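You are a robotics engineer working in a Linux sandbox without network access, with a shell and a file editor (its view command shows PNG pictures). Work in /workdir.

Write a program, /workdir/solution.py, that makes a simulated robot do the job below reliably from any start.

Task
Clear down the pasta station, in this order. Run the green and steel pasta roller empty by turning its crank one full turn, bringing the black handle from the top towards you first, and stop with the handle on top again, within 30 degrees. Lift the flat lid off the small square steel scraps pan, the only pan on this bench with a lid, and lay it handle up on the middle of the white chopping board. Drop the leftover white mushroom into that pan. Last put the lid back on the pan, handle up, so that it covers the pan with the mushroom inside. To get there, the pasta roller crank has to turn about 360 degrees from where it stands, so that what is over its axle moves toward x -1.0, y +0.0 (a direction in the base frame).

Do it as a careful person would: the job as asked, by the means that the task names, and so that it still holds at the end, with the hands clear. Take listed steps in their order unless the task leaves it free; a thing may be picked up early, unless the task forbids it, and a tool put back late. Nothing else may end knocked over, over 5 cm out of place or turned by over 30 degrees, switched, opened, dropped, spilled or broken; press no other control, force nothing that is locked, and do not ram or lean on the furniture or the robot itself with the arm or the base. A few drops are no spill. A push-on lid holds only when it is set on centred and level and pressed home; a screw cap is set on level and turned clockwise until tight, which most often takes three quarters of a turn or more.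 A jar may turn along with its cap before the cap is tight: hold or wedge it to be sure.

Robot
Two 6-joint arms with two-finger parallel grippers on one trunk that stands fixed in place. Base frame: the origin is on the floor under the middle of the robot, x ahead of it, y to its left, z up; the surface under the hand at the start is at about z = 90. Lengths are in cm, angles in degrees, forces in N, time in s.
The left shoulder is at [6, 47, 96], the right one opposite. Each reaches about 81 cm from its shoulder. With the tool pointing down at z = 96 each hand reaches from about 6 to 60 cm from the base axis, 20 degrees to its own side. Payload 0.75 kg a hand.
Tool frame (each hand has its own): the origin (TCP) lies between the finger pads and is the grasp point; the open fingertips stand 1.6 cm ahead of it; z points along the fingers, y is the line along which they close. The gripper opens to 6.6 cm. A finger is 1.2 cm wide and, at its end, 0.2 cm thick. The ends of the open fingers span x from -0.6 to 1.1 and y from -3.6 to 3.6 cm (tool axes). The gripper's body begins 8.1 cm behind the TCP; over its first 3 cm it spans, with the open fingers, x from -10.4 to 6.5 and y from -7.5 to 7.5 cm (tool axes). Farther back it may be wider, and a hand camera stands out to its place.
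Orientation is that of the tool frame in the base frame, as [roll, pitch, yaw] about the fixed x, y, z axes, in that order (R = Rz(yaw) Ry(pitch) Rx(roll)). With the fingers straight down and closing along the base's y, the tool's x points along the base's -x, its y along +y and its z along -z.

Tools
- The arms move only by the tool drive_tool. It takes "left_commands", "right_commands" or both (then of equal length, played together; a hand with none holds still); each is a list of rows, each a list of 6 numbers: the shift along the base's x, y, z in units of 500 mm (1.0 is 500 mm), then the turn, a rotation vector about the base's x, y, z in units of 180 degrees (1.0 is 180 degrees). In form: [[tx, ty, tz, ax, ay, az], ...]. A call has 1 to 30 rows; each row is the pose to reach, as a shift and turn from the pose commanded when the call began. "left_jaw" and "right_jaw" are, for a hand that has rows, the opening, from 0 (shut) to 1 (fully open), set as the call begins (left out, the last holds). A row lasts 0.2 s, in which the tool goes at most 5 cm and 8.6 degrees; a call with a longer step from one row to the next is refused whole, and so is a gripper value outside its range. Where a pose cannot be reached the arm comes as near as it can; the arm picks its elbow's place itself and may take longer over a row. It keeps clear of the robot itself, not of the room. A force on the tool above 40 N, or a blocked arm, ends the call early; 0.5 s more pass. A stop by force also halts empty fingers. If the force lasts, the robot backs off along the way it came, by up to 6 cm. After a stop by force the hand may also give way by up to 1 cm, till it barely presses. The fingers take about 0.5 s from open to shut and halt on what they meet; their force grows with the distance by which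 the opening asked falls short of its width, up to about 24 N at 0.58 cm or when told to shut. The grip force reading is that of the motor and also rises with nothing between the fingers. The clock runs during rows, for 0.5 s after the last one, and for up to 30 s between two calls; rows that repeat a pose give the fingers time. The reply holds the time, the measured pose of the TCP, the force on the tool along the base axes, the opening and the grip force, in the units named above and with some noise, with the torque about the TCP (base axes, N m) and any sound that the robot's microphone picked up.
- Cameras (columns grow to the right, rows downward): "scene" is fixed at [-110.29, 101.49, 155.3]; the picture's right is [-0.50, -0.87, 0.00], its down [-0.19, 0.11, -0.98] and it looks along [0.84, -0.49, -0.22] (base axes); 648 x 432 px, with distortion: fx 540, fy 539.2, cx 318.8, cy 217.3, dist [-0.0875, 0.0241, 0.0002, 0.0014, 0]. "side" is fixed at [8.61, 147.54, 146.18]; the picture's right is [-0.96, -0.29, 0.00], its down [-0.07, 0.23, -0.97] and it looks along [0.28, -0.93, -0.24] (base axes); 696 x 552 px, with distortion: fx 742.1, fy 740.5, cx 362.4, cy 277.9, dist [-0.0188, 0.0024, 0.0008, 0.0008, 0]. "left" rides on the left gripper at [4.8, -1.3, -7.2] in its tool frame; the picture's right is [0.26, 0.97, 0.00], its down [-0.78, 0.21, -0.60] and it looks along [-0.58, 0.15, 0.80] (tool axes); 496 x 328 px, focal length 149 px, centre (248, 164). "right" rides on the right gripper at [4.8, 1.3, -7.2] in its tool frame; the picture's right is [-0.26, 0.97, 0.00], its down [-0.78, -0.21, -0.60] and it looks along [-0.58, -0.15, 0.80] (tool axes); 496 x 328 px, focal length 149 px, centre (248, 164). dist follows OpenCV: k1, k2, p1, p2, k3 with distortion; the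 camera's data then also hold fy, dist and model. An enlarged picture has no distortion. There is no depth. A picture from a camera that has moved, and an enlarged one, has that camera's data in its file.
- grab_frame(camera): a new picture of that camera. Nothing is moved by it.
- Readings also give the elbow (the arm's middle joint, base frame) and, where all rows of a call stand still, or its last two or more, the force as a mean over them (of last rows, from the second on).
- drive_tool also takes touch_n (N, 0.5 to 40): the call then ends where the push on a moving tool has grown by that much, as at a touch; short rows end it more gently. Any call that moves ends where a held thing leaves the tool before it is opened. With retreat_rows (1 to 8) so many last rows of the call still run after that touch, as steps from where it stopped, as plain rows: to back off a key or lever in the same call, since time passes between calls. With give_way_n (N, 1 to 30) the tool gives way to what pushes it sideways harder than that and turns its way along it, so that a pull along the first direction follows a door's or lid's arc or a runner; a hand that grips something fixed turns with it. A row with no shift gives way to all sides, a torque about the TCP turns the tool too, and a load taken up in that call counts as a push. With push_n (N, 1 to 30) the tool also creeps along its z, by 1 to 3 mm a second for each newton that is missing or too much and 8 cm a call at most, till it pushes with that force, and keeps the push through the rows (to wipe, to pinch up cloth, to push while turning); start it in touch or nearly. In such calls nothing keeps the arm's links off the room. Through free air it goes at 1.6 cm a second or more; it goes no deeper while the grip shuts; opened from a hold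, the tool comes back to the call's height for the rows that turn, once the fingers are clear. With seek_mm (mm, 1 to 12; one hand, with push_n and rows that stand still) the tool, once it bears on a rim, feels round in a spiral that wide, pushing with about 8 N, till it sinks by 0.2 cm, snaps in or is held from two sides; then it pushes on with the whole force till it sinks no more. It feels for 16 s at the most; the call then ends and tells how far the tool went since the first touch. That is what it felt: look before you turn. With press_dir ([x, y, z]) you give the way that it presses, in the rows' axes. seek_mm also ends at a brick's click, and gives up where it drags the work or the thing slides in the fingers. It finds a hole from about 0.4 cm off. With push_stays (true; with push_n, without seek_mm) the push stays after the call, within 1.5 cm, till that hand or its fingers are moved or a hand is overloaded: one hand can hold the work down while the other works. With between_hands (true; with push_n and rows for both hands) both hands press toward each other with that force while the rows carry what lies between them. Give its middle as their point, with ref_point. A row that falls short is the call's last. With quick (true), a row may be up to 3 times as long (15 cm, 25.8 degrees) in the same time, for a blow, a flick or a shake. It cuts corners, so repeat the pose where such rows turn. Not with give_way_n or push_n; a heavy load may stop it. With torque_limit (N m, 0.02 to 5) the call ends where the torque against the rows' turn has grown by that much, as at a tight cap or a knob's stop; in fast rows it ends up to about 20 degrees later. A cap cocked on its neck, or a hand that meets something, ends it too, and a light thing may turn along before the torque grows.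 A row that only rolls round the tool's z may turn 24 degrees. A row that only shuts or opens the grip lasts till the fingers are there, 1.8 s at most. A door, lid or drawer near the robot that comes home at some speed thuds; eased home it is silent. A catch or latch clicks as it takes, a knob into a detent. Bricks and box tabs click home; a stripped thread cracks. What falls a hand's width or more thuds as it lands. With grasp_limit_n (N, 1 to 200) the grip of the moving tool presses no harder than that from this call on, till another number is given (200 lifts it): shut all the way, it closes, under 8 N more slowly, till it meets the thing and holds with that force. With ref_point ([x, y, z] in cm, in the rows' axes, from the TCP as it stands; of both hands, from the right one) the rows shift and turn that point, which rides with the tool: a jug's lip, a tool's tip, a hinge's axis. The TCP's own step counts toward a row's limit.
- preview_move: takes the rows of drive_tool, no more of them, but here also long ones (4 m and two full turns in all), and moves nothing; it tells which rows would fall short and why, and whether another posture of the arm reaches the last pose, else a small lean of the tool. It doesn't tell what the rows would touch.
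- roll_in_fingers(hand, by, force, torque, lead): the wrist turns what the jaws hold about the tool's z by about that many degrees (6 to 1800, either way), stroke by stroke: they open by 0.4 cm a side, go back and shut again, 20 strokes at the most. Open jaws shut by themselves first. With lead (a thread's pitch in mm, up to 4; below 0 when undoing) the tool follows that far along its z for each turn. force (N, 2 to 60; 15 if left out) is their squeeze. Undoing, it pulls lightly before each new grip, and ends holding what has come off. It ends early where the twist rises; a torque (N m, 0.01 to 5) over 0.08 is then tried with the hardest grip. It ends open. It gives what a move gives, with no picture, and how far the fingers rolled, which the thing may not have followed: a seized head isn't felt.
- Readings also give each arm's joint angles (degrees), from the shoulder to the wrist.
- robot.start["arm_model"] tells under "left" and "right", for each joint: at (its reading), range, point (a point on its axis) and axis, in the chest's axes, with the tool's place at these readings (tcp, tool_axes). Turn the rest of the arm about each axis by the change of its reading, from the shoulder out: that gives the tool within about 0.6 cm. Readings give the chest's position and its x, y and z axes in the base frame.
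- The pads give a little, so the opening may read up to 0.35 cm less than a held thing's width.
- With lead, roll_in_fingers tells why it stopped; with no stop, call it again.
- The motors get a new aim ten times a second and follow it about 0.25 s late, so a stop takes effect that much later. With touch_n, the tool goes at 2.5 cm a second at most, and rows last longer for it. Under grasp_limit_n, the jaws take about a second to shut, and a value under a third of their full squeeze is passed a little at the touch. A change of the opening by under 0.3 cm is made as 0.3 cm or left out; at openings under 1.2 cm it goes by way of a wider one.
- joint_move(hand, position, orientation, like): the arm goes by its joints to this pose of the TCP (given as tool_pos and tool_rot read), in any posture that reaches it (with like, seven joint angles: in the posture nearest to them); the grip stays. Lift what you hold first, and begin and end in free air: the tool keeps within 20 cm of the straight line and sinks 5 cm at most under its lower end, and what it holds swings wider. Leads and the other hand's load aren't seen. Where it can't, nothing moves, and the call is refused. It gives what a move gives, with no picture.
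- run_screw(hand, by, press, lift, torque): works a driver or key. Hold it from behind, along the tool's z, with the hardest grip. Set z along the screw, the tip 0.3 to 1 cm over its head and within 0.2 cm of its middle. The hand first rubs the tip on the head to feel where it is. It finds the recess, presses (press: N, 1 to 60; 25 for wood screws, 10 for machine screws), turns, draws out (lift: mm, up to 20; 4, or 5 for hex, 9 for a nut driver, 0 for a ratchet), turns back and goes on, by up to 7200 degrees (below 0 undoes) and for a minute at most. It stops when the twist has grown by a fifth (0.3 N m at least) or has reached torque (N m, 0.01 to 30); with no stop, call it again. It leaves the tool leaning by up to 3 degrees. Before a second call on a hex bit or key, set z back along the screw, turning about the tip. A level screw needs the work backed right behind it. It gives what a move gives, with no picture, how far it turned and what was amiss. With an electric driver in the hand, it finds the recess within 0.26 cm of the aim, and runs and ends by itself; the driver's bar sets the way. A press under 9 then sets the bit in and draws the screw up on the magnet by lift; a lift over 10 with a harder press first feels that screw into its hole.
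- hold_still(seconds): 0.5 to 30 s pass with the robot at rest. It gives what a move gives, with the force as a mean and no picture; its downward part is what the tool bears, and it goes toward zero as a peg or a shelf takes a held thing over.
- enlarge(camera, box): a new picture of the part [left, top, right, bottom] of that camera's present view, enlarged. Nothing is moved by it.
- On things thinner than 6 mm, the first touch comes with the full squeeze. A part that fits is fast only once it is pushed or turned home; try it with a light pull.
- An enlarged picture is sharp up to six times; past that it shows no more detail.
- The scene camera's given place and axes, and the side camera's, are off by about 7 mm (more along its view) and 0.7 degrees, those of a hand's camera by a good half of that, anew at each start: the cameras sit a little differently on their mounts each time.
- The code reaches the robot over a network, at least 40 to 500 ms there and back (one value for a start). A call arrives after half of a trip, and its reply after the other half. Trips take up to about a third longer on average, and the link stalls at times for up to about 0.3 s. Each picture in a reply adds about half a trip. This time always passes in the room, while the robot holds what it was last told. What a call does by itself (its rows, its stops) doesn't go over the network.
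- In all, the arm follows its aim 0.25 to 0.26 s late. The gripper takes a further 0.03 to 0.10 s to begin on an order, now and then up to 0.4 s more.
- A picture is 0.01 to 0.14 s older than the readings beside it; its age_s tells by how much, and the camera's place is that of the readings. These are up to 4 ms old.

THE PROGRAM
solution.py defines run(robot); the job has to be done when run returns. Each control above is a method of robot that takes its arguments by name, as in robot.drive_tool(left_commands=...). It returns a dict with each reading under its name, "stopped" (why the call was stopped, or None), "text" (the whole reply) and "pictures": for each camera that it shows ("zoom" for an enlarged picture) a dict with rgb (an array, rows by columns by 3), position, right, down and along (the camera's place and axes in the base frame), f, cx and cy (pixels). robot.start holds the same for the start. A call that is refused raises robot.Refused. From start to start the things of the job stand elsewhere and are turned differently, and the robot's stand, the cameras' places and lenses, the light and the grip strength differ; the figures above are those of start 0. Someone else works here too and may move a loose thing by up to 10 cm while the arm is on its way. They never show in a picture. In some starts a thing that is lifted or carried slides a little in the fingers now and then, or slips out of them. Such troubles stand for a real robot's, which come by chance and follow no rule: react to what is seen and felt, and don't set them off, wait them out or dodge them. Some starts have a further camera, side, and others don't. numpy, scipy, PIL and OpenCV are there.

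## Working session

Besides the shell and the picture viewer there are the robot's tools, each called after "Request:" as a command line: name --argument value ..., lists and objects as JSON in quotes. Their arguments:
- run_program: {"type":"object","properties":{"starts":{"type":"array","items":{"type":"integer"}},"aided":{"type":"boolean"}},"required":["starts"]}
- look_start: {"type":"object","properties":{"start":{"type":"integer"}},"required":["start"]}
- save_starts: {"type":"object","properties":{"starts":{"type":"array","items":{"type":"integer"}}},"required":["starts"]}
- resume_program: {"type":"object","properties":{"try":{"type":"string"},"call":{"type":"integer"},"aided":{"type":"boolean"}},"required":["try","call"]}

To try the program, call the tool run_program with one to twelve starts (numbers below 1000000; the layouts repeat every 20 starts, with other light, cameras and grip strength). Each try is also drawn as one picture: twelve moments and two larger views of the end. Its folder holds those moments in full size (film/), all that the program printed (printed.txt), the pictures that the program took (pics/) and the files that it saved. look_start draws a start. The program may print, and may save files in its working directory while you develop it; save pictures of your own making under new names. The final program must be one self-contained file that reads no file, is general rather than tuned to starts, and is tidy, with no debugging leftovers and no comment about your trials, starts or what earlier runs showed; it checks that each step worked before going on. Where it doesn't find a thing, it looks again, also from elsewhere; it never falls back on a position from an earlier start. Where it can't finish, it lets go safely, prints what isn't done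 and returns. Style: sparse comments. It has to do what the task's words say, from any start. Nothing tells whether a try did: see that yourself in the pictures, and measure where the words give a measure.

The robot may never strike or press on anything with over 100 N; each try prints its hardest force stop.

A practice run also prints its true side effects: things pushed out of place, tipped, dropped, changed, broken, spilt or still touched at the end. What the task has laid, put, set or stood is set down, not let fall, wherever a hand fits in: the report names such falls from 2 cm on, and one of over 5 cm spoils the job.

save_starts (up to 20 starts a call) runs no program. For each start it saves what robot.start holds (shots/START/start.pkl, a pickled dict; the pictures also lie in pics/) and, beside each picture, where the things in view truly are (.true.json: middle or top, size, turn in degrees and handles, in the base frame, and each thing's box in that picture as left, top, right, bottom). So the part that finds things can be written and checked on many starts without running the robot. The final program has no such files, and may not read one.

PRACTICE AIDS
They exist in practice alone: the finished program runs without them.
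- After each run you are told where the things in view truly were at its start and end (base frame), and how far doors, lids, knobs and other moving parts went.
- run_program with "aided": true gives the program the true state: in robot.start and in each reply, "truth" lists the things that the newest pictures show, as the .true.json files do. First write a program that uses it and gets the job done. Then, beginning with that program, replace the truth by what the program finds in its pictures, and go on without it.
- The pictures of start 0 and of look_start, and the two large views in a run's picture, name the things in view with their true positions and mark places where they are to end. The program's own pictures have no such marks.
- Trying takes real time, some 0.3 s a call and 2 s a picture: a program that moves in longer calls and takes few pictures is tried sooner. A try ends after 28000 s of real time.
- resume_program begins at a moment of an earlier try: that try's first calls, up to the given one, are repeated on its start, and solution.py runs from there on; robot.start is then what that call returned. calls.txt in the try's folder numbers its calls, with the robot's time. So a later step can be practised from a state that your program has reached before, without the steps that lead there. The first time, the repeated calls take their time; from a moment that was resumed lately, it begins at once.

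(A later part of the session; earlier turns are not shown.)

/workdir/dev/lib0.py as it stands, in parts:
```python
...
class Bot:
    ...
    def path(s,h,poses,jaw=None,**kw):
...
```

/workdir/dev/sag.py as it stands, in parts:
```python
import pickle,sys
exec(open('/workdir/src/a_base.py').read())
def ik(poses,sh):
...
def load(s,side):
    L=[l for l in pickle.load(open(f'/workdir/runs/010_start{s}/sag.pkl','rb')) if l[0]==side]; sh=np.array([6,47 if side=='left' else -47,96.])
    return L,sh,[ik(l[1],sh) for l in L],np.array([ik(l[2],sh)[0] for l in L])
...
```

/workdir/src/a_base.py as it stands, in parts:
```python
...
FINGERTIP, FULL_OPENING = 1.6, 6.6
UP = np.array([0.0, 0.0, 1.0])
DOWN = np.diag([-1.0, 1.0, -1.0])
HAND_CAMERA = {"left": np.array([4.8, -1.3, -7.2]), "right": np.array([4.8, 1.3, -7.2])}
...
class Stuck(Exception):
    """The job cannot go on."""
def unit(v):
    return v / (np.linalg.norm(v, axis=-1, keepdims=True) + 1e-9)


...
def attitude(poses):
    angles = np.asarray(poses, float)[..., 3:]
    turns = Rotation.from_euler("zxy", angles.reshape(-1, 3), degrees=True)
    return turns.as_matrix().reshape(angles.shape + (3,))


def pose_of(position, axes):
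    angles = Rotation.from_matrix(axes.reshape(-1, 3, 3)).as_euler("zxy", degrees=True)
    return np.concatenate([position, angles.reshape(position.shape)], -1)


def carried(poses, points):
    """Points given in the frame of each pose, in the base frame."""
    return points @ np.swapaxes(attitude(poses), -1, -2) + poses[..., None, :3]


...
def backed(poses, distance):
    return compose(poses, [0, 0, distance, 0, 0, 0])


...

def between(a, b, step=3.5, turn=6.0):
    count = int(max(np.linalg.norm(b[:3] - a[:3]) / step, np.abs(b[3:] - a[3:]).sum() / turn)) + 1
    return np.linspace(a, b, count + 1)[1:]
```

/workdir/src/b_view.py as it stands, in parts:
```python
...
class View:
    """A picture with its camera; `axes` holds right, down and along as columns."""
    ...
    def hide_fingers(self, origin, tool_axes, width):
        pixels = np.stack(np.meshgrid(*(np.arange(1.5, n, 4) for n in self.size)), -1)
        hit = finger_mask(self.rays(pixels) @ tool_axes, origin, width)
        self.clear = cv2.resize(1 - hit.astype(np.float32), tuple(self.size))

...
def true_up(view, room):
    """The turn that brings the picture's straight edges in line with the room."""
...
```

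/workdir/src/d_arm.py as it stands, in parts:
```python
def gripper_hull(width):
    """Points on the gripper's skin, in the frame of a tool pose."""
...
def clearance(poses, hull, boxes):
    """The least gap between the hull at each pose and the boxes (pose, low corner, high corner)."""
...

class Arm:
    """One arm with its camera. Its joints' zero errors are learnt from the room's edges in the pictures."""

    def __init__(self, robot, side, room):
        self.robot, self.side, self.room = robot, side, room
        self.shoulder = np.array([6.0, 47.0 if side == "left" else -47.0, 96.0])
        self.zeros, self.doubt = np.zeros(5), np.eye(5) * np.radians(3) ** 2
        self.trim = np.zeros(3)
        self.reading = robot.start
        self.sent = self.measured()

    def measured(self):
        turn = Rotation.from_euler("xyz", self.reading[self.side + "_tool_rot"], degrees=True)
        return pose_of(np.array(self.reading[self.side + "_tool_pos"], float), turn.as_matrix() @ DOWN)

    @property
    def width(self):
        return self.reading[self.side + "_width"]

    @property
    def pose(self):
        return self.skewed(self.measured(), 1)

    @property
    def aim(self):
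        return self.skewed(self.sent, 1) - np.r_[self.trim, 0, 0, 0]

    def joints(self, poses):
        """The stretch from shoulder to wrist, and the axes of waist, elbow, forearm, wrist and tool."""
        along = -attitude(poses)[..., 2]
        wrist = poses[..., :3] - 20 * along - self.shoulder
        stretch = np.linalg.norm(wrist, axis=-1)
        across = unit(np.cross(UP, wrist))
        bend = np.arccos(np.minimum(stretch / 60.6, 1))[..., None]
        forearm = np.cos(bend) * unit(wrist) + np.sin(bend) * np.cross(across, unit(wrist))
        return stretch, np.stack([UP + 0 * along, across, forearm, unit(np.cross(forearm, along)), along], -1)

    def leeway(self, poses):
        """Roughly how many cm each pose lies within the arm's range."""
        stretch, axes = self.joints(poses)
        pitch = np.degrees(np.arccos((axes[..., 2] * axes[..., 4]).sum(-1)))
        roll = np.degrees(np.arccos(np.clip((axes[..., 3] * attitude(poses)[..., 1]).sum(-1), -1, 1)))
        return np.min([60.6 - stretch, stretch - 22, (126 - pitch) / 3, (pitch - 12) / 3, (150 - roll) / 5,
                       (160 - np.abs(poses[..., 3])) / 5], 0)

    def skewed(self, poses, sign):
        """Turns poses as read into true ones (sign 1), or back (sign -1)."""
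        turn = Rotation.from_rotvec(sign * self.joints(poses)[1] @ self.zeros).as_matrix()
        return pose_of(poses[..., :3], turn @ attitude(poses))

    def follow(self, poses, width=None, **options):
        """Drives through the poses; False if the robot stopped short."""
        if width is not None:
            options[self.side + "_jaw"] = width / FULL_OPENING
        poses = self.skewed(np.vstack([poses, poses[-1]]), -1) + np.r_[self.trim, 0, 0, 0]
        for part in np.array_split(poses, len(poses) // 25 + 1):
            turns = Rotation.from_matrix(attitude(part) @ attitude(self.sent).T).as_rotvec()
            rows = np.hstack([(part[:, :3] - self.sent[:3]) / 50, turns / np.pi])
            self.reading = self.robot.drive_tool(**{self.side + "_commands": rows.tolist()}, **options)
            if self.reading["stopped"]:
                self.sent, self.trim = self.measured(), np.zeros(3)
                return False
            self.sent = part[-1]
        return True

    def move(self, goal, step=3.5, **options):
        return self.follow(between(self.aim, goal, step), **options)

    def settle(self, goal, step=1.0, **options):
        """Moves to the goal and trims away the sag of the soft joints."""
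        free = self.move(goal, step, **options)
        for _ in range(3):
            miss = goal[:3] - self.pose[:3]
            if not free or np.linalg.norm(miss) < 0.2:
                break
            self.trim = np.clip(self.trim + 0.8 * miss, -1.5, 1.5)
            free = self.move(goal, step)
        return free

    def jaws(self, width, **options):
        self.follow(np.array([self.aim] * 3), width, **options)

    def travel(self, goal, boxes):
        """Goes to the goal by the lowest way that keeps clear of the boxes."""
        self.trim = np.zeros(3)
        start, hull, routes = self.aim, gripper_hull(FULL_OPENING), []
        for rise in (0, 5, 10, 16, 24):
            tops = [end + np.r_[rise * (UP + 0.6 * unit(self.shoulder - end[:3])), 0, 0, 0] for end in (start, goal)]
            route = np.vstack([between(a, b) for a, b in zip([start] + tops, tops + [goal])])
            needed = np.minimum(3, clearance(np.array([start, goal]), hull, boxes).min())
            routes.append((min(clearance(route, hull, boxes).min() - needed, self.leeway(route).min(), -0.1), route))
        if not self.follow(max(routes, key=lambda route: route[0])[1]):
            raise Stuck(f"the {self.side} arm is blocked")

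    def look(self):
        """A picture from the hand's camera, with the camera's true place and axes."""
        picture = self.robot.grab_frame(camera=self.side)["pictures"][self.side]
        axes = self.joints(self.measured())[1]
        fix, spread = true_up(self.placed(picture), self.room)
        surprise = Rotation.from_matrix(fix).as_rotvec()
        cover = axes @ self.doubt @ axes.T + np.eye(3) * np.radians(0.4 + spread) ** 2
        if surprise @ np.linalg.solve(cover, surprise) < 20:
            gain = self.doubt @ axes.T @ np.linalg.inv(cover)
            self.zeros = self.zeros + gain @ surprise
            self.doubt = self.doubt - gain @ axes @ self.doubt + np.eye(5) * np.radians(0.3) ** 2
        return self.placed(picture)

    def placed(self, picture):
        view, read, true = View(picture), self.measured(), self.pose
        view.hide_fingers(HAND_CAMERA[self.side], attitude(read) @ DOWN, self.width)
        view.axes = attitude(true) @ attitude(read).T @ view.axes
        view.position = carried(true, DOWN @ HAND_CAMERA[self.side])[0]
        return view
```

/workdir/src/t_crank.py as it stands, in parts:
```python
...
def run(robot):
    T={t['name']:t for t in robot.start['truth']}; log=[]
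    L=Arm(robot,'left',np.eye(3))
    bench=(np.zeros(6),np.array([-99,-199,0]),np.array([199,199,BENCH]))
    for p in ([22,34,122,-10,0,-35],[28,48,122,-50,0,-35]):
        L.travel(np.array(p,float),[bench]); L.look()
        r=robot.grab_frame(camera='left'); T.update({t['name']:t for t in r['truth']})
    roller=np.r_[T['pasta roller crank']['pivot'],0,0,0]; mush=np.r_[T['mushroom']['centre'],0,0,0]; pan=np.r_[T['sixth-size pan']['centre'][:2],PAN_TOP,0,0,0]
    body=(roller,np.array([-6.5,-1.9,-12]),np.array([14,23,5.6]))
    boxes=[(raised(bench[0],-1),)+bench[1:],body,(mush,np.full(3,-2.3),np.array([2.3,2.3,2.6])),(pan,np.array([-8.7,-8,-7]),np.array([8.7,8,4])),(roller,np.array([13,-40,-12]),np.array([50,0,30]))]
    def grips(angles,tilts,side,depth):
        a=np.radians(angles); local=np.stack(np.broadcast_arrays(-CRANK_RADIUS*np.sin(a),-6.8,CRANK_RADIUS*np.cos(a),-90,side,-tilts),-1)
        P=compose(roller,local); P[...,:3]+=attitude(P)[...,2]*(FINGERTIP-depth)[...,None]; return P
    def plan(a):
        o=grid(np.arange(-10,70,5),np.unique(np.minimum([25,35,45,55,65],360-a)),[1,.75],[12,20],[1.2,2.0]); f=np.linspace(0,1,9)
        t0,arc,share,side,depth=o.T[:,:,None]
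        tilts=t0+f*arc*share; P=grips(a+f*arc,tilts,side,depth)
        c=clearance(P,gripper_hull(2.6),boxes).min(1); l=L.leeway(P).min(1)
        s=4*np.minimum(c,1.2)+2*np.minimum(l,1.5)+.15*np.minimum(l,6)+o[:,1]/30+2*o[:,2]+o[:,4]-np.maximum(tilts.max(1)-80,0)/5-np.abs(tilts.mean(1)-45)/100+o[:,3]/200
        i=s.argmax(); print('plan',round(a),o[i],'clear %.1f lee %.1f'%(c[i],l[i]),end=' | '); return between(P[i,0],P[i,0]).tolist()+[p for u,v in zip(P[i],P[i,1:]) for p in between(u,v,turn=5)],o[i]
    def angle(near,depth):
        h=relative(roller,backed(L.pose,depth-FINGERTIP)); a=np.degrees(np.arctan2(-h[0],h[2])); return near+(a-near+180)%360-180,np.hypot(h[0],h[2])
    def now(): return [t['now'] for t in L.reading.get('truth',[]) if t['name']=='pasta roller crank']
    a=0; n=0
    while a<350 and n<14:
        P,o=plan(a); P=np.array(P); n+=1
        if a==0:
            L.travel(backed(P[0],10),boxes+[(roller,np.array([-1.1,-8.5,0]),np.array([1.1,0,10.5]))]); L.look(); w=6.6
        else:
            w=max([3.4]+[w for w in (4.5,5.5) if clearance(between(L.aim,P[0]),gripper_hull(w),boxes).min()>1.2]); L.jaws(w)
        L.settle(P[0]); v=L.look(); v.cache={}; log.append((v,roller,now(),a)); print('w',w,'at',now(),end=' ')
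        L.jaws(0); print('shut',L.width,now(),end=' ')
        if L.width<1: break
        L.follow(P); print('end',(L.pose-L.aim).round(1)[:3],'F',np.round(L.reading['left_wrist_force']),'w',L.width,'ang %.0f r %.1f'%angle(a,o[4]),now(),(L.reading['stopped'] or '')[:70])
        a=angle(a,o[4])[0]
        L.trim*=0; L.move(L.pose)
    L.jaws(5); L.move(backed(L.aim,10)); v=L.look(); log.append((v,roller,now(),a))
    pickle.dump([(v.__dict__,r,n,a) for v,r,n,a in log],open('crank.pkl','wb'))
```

```bash
cd /workdir/src && python3 - <<'E'
s=open('d_arm.py').read()
head=s[:s.index('class Arm')]
arm='''class Arm:
    """One arm with its camera. Its joints' zero errors are learnt from the room's edges in the pictures."""

    LINK, HAND = 30.3, 20.0
    ALONG = np.array([[0.0, 0.0, 1.0], [0.0, 1.0, 0.0], [-1.0, 0.0, 0.0]])

    def __init__(self, robot, side, room):
        self.robot, self.side, self.room = robot, side, room
        self.shoulder = np.array([6.0, 47.0 if side == "left" else -47.0, 96.0])
        self.zeros, self.doubt = np.zeros(6), np.eye(6) * 3.0 ** 2
        self.trim = np.zeros(6)
        self.reading = robot.start
        self.sent = self.aim = self.measured()

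    def measured(self):
        turn = Rotation.from_euler("xyz", self.reading[self.side + "_tool_rot"], degrees=True)
        return pose_of(np.array(self.reading[self.side + "_tool_pos"], float), turn.as_matrix() @ DOWN)

    @property
    def pose(self):
        return self.skewed(self.measured(), self.zeros)

    @property
    def width(self):
        return self.reading[self.side + "_width"]

    def joints(self, poses):
        """The angles of waist, shoulder, elbow, forearm, wrist and hand that reach the poses."""
        axes = attitude(poses).reshape(-1, 3, 3)
        wrist = poses[..., :3].reshape(-1, 3) + self.HAND * axes[..., 2] - self.shoulder
        stretch = np.linalg.norm(wrist, axis=1)
        waist, rise = np.arctan2(wrist[:, 1], wrist[:, 0]), np.arcsin(wrist[:, 2] / stretch)
        bend = np.arccos(np.minimum(stretch / (2 * self.LINK), 1))
        forearm = Rotation.from_euler("ZY", np.c_[waist, bend - rise])
        hand = (forearm.inv() * Rotation.from_matrix(axes @ self.ALONG)).as_euler("XYX")
        return np.degrees(np.c_[waist, rise + bend, -2 * bend, hand]).reshape(poses.shape)

    def reached(self, angles):
        q = np.radians(angles).reshape(-1, 6)
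        upper = Rotation.from_euler("ZY", q[:, :2] * [1, -1])
        forearm = upper * Rotation.from_euler("Y", -q[:, 2:3])
        axes = (forearm * Rotation.from_euler("XYX", q[:, 3:])).as_matrix() @ self.ALONG.T
        wrist = self.shoulder + self.LINK * (upper.apply([1, 0, 0]) + forearm.apply([1, 0, 0]))
        return pose_of(wrist - self.HAND * axes[..., 2], axes).reshape(angles.shape)

    def skewed(self, poses, zeros):
        return np.concatenate([poses[..., :3], self.reached(self.joints(poses) + zeros)[..., 3:]], -1)

    def leeway(self, poses):
        """Roughly how many cm each pose lies within the range where the arm works well."""
        stretch = np.linalg.norm(backed(poses, self.HAND)[..., :3] - self.shoulder, axis=-1)
        forearm, wrist, hand = np.abs(np.moveaxis(self.joints(poses), -1, 0)[3:])
        return np.min([58 - stretch, stretch - 22, (124 - wrist) / 2, (wrist - 12) / 2, (140 - forearm) / 4,
                       (165 - hand) / 4, (165 - np.abs(poses[..., 3])) / 4], 0)

    def commands(self, poses):
        """What to command so that the soft, sticking joints do pass through the poses."""
        at = self.joints(self.measured() + self.trim)
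        lead, aims = self.joints(self.sent) - at, []
        for goal in self.joints(self.skewed(poses, -self.zeros) + self.trim):
            lever = self.LINK * np.cos(np.radians([goal[1], goal[1] + goal[2]])).sum()
            rising = [0.2, 0.057 * lever - 0.44, 0.8, 0.2, 0.2, 0.2]
            falling = [-0.2, 0.021 * lever - 1.08, -0.1, -0.2, -0.2, -0.2]
            lead = np.clip(lead + np.where(np.abs(goal - at) > 0.1, 40 * (goal - at), 0), falling, rising)
            at = np.where(np.abs(goal - at) > 0.1, goal, at)
            aims.append(goal + lead)
        return path(np.vstack([self.sent, self.reached(np.array(aims))]), 4.5, 8.0)

    def send(self, poses, **options):
        turns = Rotation.from_matrix(attitude(poses) @ attitude(self.sent).T).as_rotvec()
        rows = np.hstack([(poses[:, :3] - self.sent[:3]) / 50, turns / np.pi])
        self.reading = self.robot.drive_tool(**{self.side + "_commands": rows.tolist()}, **options)
        self.sent = poses[-1]
        if self.reading["stopped"]:
            self.sent, self.aim, self.trim = self.measured(), self.pose, np.zeros(6)
        return not self.reading["stopped"]

    def follow(self, *goals, step=3.0):
        """Drives through the goals; False if the robot stopped short."""
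        poses = self.commands(path(np.vstack([self.aim, *goals]), step))
        self.aim = np.vstack(goals)[-1]
        return all(self.send(part) for part in np.array_split(np.vstack([poses, poses[-1]]), len(poses) // 25 + 1))

    def settle(self, goal, step=1.0):
        """Moves to the goal and trims away what the joints still miss."""
        free = self.follow(goal, step=step)
        for _ in range(3):
            miss = goal[:3] - self.pose[:3]
            if not free or np.linalg.norm(miss) < 0.25:
                break
            self.trim[:3] = np.clip(self.trim[:3] + 0.7 * miss, -1, 1)
            free = self.follow(goal)
        return free

    def jaws(self, width, force=200):
        self.send(np.array([self.sent] * 3), grasp_limit_n=force, **{self.side + "_jaw": width / FULL_OPENING})

    def travel(self, goal, boxes):
        """Goes to the goal by the lowest way that keeps clear of the boxes."""
        self.trim = np.zeros(6)
        ends, hull, routes = np.array([self.aim, goal]), gripper_hull(FULL_OPENING), []
        needed = min(3, clearance(ends, hull, boxes).min())
        for rise in (0, 5, 10, 16, 24):
            tops = ends + rise * np.c_[UP + 0.6 * unit(self.shoulder - ends[:, :3]), np.zeros((2, 3))]
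            route = path([ends[0], *tops, ends[1]])
            routes.append((min(clearance(route, hull, boxes).min() - needed, self.leeway(route).min(), -0.1), route))
        if not self.follow(max(routes, key=lambda route: route[0])[1]):
            raise Stuck(f"the {self.side} arm is blocked")

    def look(self):
        """A picture from the hand's camera, with the camera's true place and axes."""
        picture = self.robot.grab_frame(camera=self.side)["pictures"][self.side]
        fix, spread = true_up(self.placed(picture), self.room)
        surprise = Rotation.from_matrix(fix).as_rotvec(degrees=True)
        nudged = attitude(self.reached(self.joints(self.measured()) + np.eye(6))) @ attitude(self.measured()).T
        axes = Rotation.from_matrix(nudged).as_rotvec(degrees=True).T
        cover = axes @ self.doubt @ axes.T + np.eye(3) * (0.3 + spread) ** 2
        if surprise @ np.linalg.solve(cover, surprise) < 20:
            gain = self.doubt @ axes.T @ np.linalg.inv(cover)
            self.zeros = self.zeros + gain @ surprise
            self.doubt = self.doubt - gain @ axes @ self.doubt + np.eye(6) * 0.3 ** 2
        return self.placed(picture)

    def placed(self, picture):
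        view, read, true = View(picture), self.measured(), self.pose
        view.hide_fingers(HAND_CAMERA[self.side], attitude(read) @ DOWN, self.width)
        view.axes = attitude(true) @ attitude(read).T @ view.axes
        view.position = carried(true, DOWN @ HAND_CAMERA[self.side])[0]
        return view


'''
open('d_arm.py','w').write(head+arm)
a=open('a_base.py').read()
a=a[:a.index('def between')]+'''def path(poses, step=3.0, turn=6.0):
    """The way on from the first pose through the others, in small steps."""
    parts = []
    for a, b in zip(poses, poses[1:]):
        count = int(max(np.linalg.norm(b[:3] - a[:3]) / step, np.abs(b[3:] - a[3:]).sum() / turn)) + 1
        parts.append(np.linspace(a, b, count + 1)[1:])
    return np.vstack(parts)


'''
open('a_base.py','w').write(a)
t=open('t_crank.py').read()
t=t.replace("return between(P[i,0],P[i,0]).tolist()+[p for u,v in zip(P[i],P[i,1:]) for p in between(u,v,turn=5)],o[i]","return P[i],o[i]")
t=t.replace("between(L.aim,P[0])","path([L.aim,P[0]])").replace("L.move(","L.follow(").replace("np.arange(-10,70,5)","np.arange(-10,80,5)").replace("[1,.75],[12,20]","[1,.75,.5],[12,20]")
t=t.replace("2*np.minimum(l,1.5)+.15*np.minimum(l,6)","1.5*np.minimum(l,1.5)+.4*np.minimum(l,6)").replace("tilts.max(1)-80","tilts.max(1)-85").replace("+2*o[:,2]","-o[:,1]*(1-o[:,2])/25")
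t=t.replace("body=(roller,np.array([-6.5,-1.9,-12])","body=(roller,np.array([-6.5,-1.5,-12])")
open('t_crank.py','w').write(t)
E
cat a_base.py b_view.py d_arm.py t_crank.py > ../solution.py; cd ..; python3 - <<'E'
import pickle
exec(open('solution.py').read())
class R: start=pickle.load(open('shots/0/start.pkl','rb'))
L=Arm(R,'left',np.eye(3)); print(L.joints(L.aim).round(1),L.reached(L.joints(L.aim)).round(2),L.aim.round(2),L.leeway(L.aim))
print(L.commands(path([L.aim,L.aim+[5,0,0,0,0,-10]])).round(1))
E
```

```text
[ 5.820e+01  8.780e+01 -5.900e+01  1.000e-01  1.205e+02  5.810e+01] [ 2.0250e+01  7.0050e+01  1.2089e+02  1.0000e-01 -1.4000e+00  1.0000e+00] [ 2.0250e+01  7.0050e+01  1.2089e+02  1.0000e-01 -1.4000e+00  1.0000e+00] 1.7354433854978595
[[ 23.1  70.3 121.   -0.   -1.1  -4.4]
 [ 25.6  70.2 121.   -0.   -1.1  -9.4]]
```

Request:
run_program --starts '[2,4]' --aided true

```text
start 2: the program ran to its end; ended at 137 s after 84 calls; force stops 0; side effects: none; picture: runs/011_start2/film.png
truly, at the start (base frame, cm): pasta roller crank middle [63.5, 41.9, 108.9], turned to 0.0 degrees (shut 0.0, open 360.0); sixth-size lid middle [53.0, 14.0, 98.1], turned 0.0 degrees; white prep board middle [51.0, -15.0, 90.6], turned 90.0 degrees; mushroom middle [38.1, 25.5, 91.5], turned 107.0 degrees; sixth-size pan middle [53.0, 14.0, 93.2], turned 0.0 degrees; ramekin of garlic oil middle [42.0, -63.0, 92.0], turned 0.0 degrees; pizza base middle [49.0, -45.0, 90.3], turned 0.0 degrees; measuring jug middle [48.0, -75.0, 97.2], turned 90.0 degrees
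truly, at the end (base frame, cm): pasta roller crank middle [63.4, 41.9, 108.9], turned to 360.8 degrees (shut 0.0, open 360.0); sixth-size lid middle [53.0, 14.0, 98.1], turned 0.0 degrees; white prep board middle [51.0, -15.0, 90.6], turned 90.0 degrees; mushroom middle [38.1, 25.5, 91.5], turned 107.0 degrees; sixth-size pan middle [53.0, 14.0, 93.2], turned 0.0 degrees; front pasta roll middle [59.3, 57.0, 101.5], turned to -360.8 degrees (shut 0.0, open 360.0); back pasta roll middle [63.5, 57.0, 101.5], turned to 360.8 degrees (shut 0.0, open 360.0); stand mixer speed dial middle [80.5, 35.3, 118.8], turned to 0.0 degrees (shut 0.0, open 120.0); ramekin of garlic oil middle [42.0, -63.0, 92.0], turned 0.0 degrees; pizza base middle [49.0, -45.0, 90.3], turned 0.0 degrees; stand mixer head middle [87.9, 28.0, 118.6], turned to 0.0 degrees (shut 0.0, open 50.0); stand mixer middle [89.0, 28.0, 101.2], turned 90.0 degrees; measuring jug middle [48.0, -75.0, 97.2], turned 90.0 degrees; stand mixer beater middle [96.0, 28.0, 103.1], turned to 0.0 degrees (shut 0.0, open 180.0); mixer bowl middle [96.0, 29.8, 101.6], turned 90.0 degrees
truly, parts that move: pasta roller crank turns from 0 (shut) to 360 (open) degrees: 0 at the start, 0 to 360.8 on the way, 360.8 at the end; front pasta roll turns from 0 (shut) to 360 (open) degrees: 0 at the start, -360.8 to 0 on the way, -360.8 at the end; back pasta roll turns from 0 (shut) to 360 (open) degrees: 0 at the start, 0 to 360.8 on the way, 360.8 at the end; stand mixer speed dial turns from 0 (shut) to 120 (open) degrees: 0 at the start, 0 to 0 on the way, 0 at the end; stand mixer head turns from 0 (shut) to 50 (open) degrees: 0 at the start, 0 to 0 on the way, 0 at the end; stand mixer beater turns from 0 (shut) to 180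 (open) degrees: 0 at the start, 0 to 0 on the way, 0 at the end
plan 0 [55. 25.  1. 20.  2.] clear 4.2 lee 6.4 | w 6.6 at [0.0] shut 1.8 [0.5] end [-0.  -0.1 -0.1] F [21. -5. -1.] w 1.8 ang 25 r 9.3 [26.1] 
plan 25 [40. 45.  1. 20.  2.] clear 3.3 lee 5.7 | w 5.5 at [26.4] shut 1.84 [26.5] end [-0.1 -0.1 -0.2] F [ 3. -0.  8.] w 1.84 ang 71 r 9.4 [71.4] 
plan 71 [20. 55.  1. 20.  2.] clear 1.2 lee 6.1 | w 5.5 at [73.1] shut 1.84 [73.3] end [-0.  -0.2 -0.1] F [ 3. -0.  6.] w 1.84 ang 127 r 9.4 [127.0] 
plan 127 [30. 25.  1. 20.  2.] clear 1.6 lee 11.9 | w 5.5 at [127.7] shut 1.94 [127.7] end [ 0.  -0.2  0. ] F [ 0. -1.  8.] w 1.87 ang 152 r 9.4 [152.6] 
plan 152 [15.   65.    0.75 20.    1.2 ] clear 1.1 lee 5.3 | w 3.4 at [153.0] shut 2.14 [151.6] end [-0.2 -0.2 -0.3] F [-9. -0.  6.] w 2.07 ang 215 r 9.5 [214.1] 
plan 215 [50.   45.    0.75 20.    2.  ] clear 1.5 lee 6.2 | w 4.5 at [213.8] shut 1.84 [214.8] end [-0.1 -0.1 -0.8] F [0. 0. 2.] w 1.8 ang 255 r 9.5 [254.5] 
plan 255 [70.  25.   0.5 20.   2. ] clear 1.2 lee 5.8 | w 3.4 at [253.2] shut 1.87 [253.8] end [ 0.1 -0.  -1.7] F [33. -7. -9.] w 1.84 ang 270 r 9.4 [269.3] 
plan 270 [75.  25.   0.5 20.   2. ] clear 1.2 lee 5.8 | w 3.4 at [269.0] shut 1.84 [270.2] end [ 0.3 -0.  -1. ] F [34. -6. -7.] w 1.84 ang 288 r 9.3 [287.7] 
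plan 288 [70.  25.   0.5 20.   2. ] clear 1.5 lee 4.7 | w 4.5 at [287.4] shut 1.84 [286.9] end [ 0.  -0.  -0.1] F [30. -7. -2.] w 1.84 ang 313 r 9.4 [312.2] 
plan 313 [65.  35.   0.5 12.   2. ] clear 1.5 lee 5.5 | w 3.4 at [312.0] shut 1.84 [311.8] end [ 0.2 -0.2 -0. ] F [23. -5. -0.] w 1.8 ang 347 r 9.4 [346.3] 
plan 347 [60.         13.23655533  1.         20.          2.        ] clear 4.3 lee 6.1 | w 5.5 at [347.0] shut 1.84 [347.4] end [-0.1 -0.1  0.1] F [18. -5.  3.] w 1.84 ang 360 r 9.5 [360.1]

start 4: the program ran to its end; ended at 149 s after 98 calls; force stops 1, the hardest at 40 N; side effects: none; picture: runs/011_start4/film.png
truly, at the start (base frame, cm): pasta roller crank middle [68.5, 46.9, 108.9], turned to 0.0 degrees (shut 0.0, open 360.0); sixth-size lid middle [58.0, 19.0, 98.1], turned 0.0 degrees; white prep board middle [56.0, -10.0, 90.6], turned 90.0 degrees; mushroom middle [55.2, 41.4, 91.5], turned 96.0 degrees; sixth-size pan middle [58.0, 19.0, 93.2], turned 0.0 degrees; ramekin of garlic oil middle [47.0, -58.0, 92.0], turned 0.0 degrees; pizza base middle [54.0, -40.0, 90.3], turned 0.0 degrees; measuring jug middle [53.0, -70.0, 97.2], turned 90.0 degrees
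truly, at the end (base frame, cm): pasta roller crank middle [69.0, 46.9, 108.9], turned to 356.3 degrees (shut 0.0, open 360.0); sixth-size lid middle [58.0, 19.0, 98.1], turned 0.0 degrees; white prep board middle [56.0, -10.0, 90.6], turned 90.0 degrees; mushroom middle [48.3, 44.9, 91.5], turned 100.0 degrees; sixth-size pan middle [58.0, 19.0, 93.2], turned 0.0 degrees; front pasta roll middle [64.3, 62.0, 101.5], turned to -356.3 degrees (shut 0.0, open 360.0); back pasta roll middle [68.5, 62.0, 101.5], turned to 356.3 degrees (shut 0.0, open 360.0); stand mixer speed dial middle [85.5, 40.3, 118.8], turned to 0.0 degrees (shut 0.0, open 120.0); ramekin of garlic oil middle [47.0, -58.0, 92.0], turned 0.0 degrees; stand mixer head middle [92.9, 33.0, 118.6], turned to 0.0 degrees (shut 0.0, open 50.0); stand mixer middle [94.0, 33.0, 101.2], turned 90.0 degrees; pizza base middle [54.0, -40.0, 90.3], turned 0.0 degrees; measuring jug middle [53.0, -70.0, 97.2], turned 90.0 degrees; stand mixer beater middle [101.0, 33.0, 103.1], turned to 0.0 degrees (shut 0.0, open 180.0); mixer bowl middle [101.0, 34.8, 101.6], turned 90.0 degrees
truly, parts that move: pasta roller crank turns from 0 (shut) to 360 (open) degrees: 0 at the start, -1.4 to 356.3 on the way, 356.3 at the end; front pasta roll turns from 0 (shut) to 360 (open) degrees: 0 at the start, -356.3 to 1.4 on the way, -356.3 at the end; stand mixer speed dial turns from 0 (shut) to 120 (open) degrees: 0 at the start, 0 to 0 on the way, 0 at the end; back pasta roll turns from 0 (shut) to 360 (open) degrees: 0 at the start, -1.4 to 356.3 on the way, 356.3 at the end; stand mixer head turns from 0 (shut) to 50 (open) degrees: 0 at the start, 0 to 0 on the way, 0 at the end; stand mixer beater turns from 0 (shut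) to 180 (open) degrees: 0 at the start, 0 to 0 on the way, 0 at the end
plan 0 [65.   25.    0.75 20.    2.  ] clear 4.2 lee 6.0 | w 6.6 at [0.0] shut 2.03 [-1.4] end [ 0.1  0.6 -0.2] F [22. -1.  1.] w 1.93 ang 25 r 9.2 [25.4] 
plan 25 [55. 25.  1. 20.  2.] clear 4.1 lee 7.2 | w 5.5 at [25.5] shut 2.1 [22.7] end [0.  0.8 0.2] F [4. 5. 6.] w 2.1 ang 49 r 9.5 [48.4] 
plan 49 [40. 35.  1. 20.  2.] clear 3.0 lee 6.5 | w 5.5 at [48.4] shut 2.03 [47.1] end [ 0.  1. -0.] F [7. 6. 6.] w 1.99 ang 84 r 9.3 [84.5] 
plan 84 [30. 25.  1. 20.  2.] clear 2.5 lee 7.8 | w 5.5 at [85.0] shut 1.89 [81.9] end [-0.   1.1  0.1] F [2. 5. 7.] w 1.85 ang 109 r 9.4 [106.1] 
plan 109 [20.  25.   0.5 12.   2. ] clear 1.1 lee 6.2 | w 5.5 at [106.3] shut 1.82 [106.4] end [-0.3  0.3 -0.4] F [0. 2. 6.] w 1.78 ang 134 r 9.8 [130.0] 
plan 134 [10.  25.   0.5 20.   2. ] clear 1.2 lee 1.9 | w 3.4 at [130.1] shut 1.82 [133.1] end [-0.4  0.  -0.8] F [3. 1. 3.] w 1.78 ang 159 r 10.3 [156.5] 
plan 159 [20.  55.   0.5 20.   1.2] clear 1.2 lee 2.5 | w 5.5 at [157.1] shut 2.13 [160.1] end [-0.3  0.6 -0.9] F [-32.   8.  -2.] w 2.13 ang 209 r 10.0 [211.7] 
plan 209 [50. 35.  1. 20.  2.] clear 1.4 lee 3.4 | w 3.4 at [212.8] shut 2.13 [213.0] end [-0.2  0.7  0.4] F [-34.   8.   7.] w 2.13 ang 246 r 9.1 [247.8] 
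plan 246 [70.  25.   0.5 20.   2. ] clear 1.3 lee 2.7 | w 3.4 at [246.4] shut 2.03 [248.3] end [ 0.1  0.2 -0.6] F [36. -2. -8.] w 1.93 ang 267 r 9.5 [269.0] 
plan 267 [75.  25.   0.5 20.   2. ] clear 1.2 lee 2.2 | w 3.4 at [269.6] shut 2.06 [269.9] end [0. 0. 0.] F [2. 1. 0.] w 1.96 ang 282 r 9.4 [283.4] stopped in row 9 (left hand): the force on the tool passed its limit a
plan 282 [75.  25.   0.5 20.   2. ] clear 1.4 lee 1.9 | w 3.4 at [284.0] shut 1.89 [285.9] end [ 0.2  0.5 -0.1] F [34. -1. -3.] w 1.85 ang 306 r 9.5 [308.3] 
plan 306 [70.  25.   0.5 20.   2. ] clear 1.5 lee 1.6 | w 5.5 at [308.6] shut 1.82 [309.7] end [ 0.2  0.3 -0.3] F [29. -2. -3.] w 1.82 ang 329 r 9.3 [333.0] 
plan 329 [70.  25.   0.5 12.   2. ] clear 2.0 lee 4.1 | w 5.5 at [333.1] shut 1.82 [332.5] end [ 0.1  0.5 -0. ] F [25. -1.  0.] w 1.82 ang 353 r 9.4 [356.1]
```

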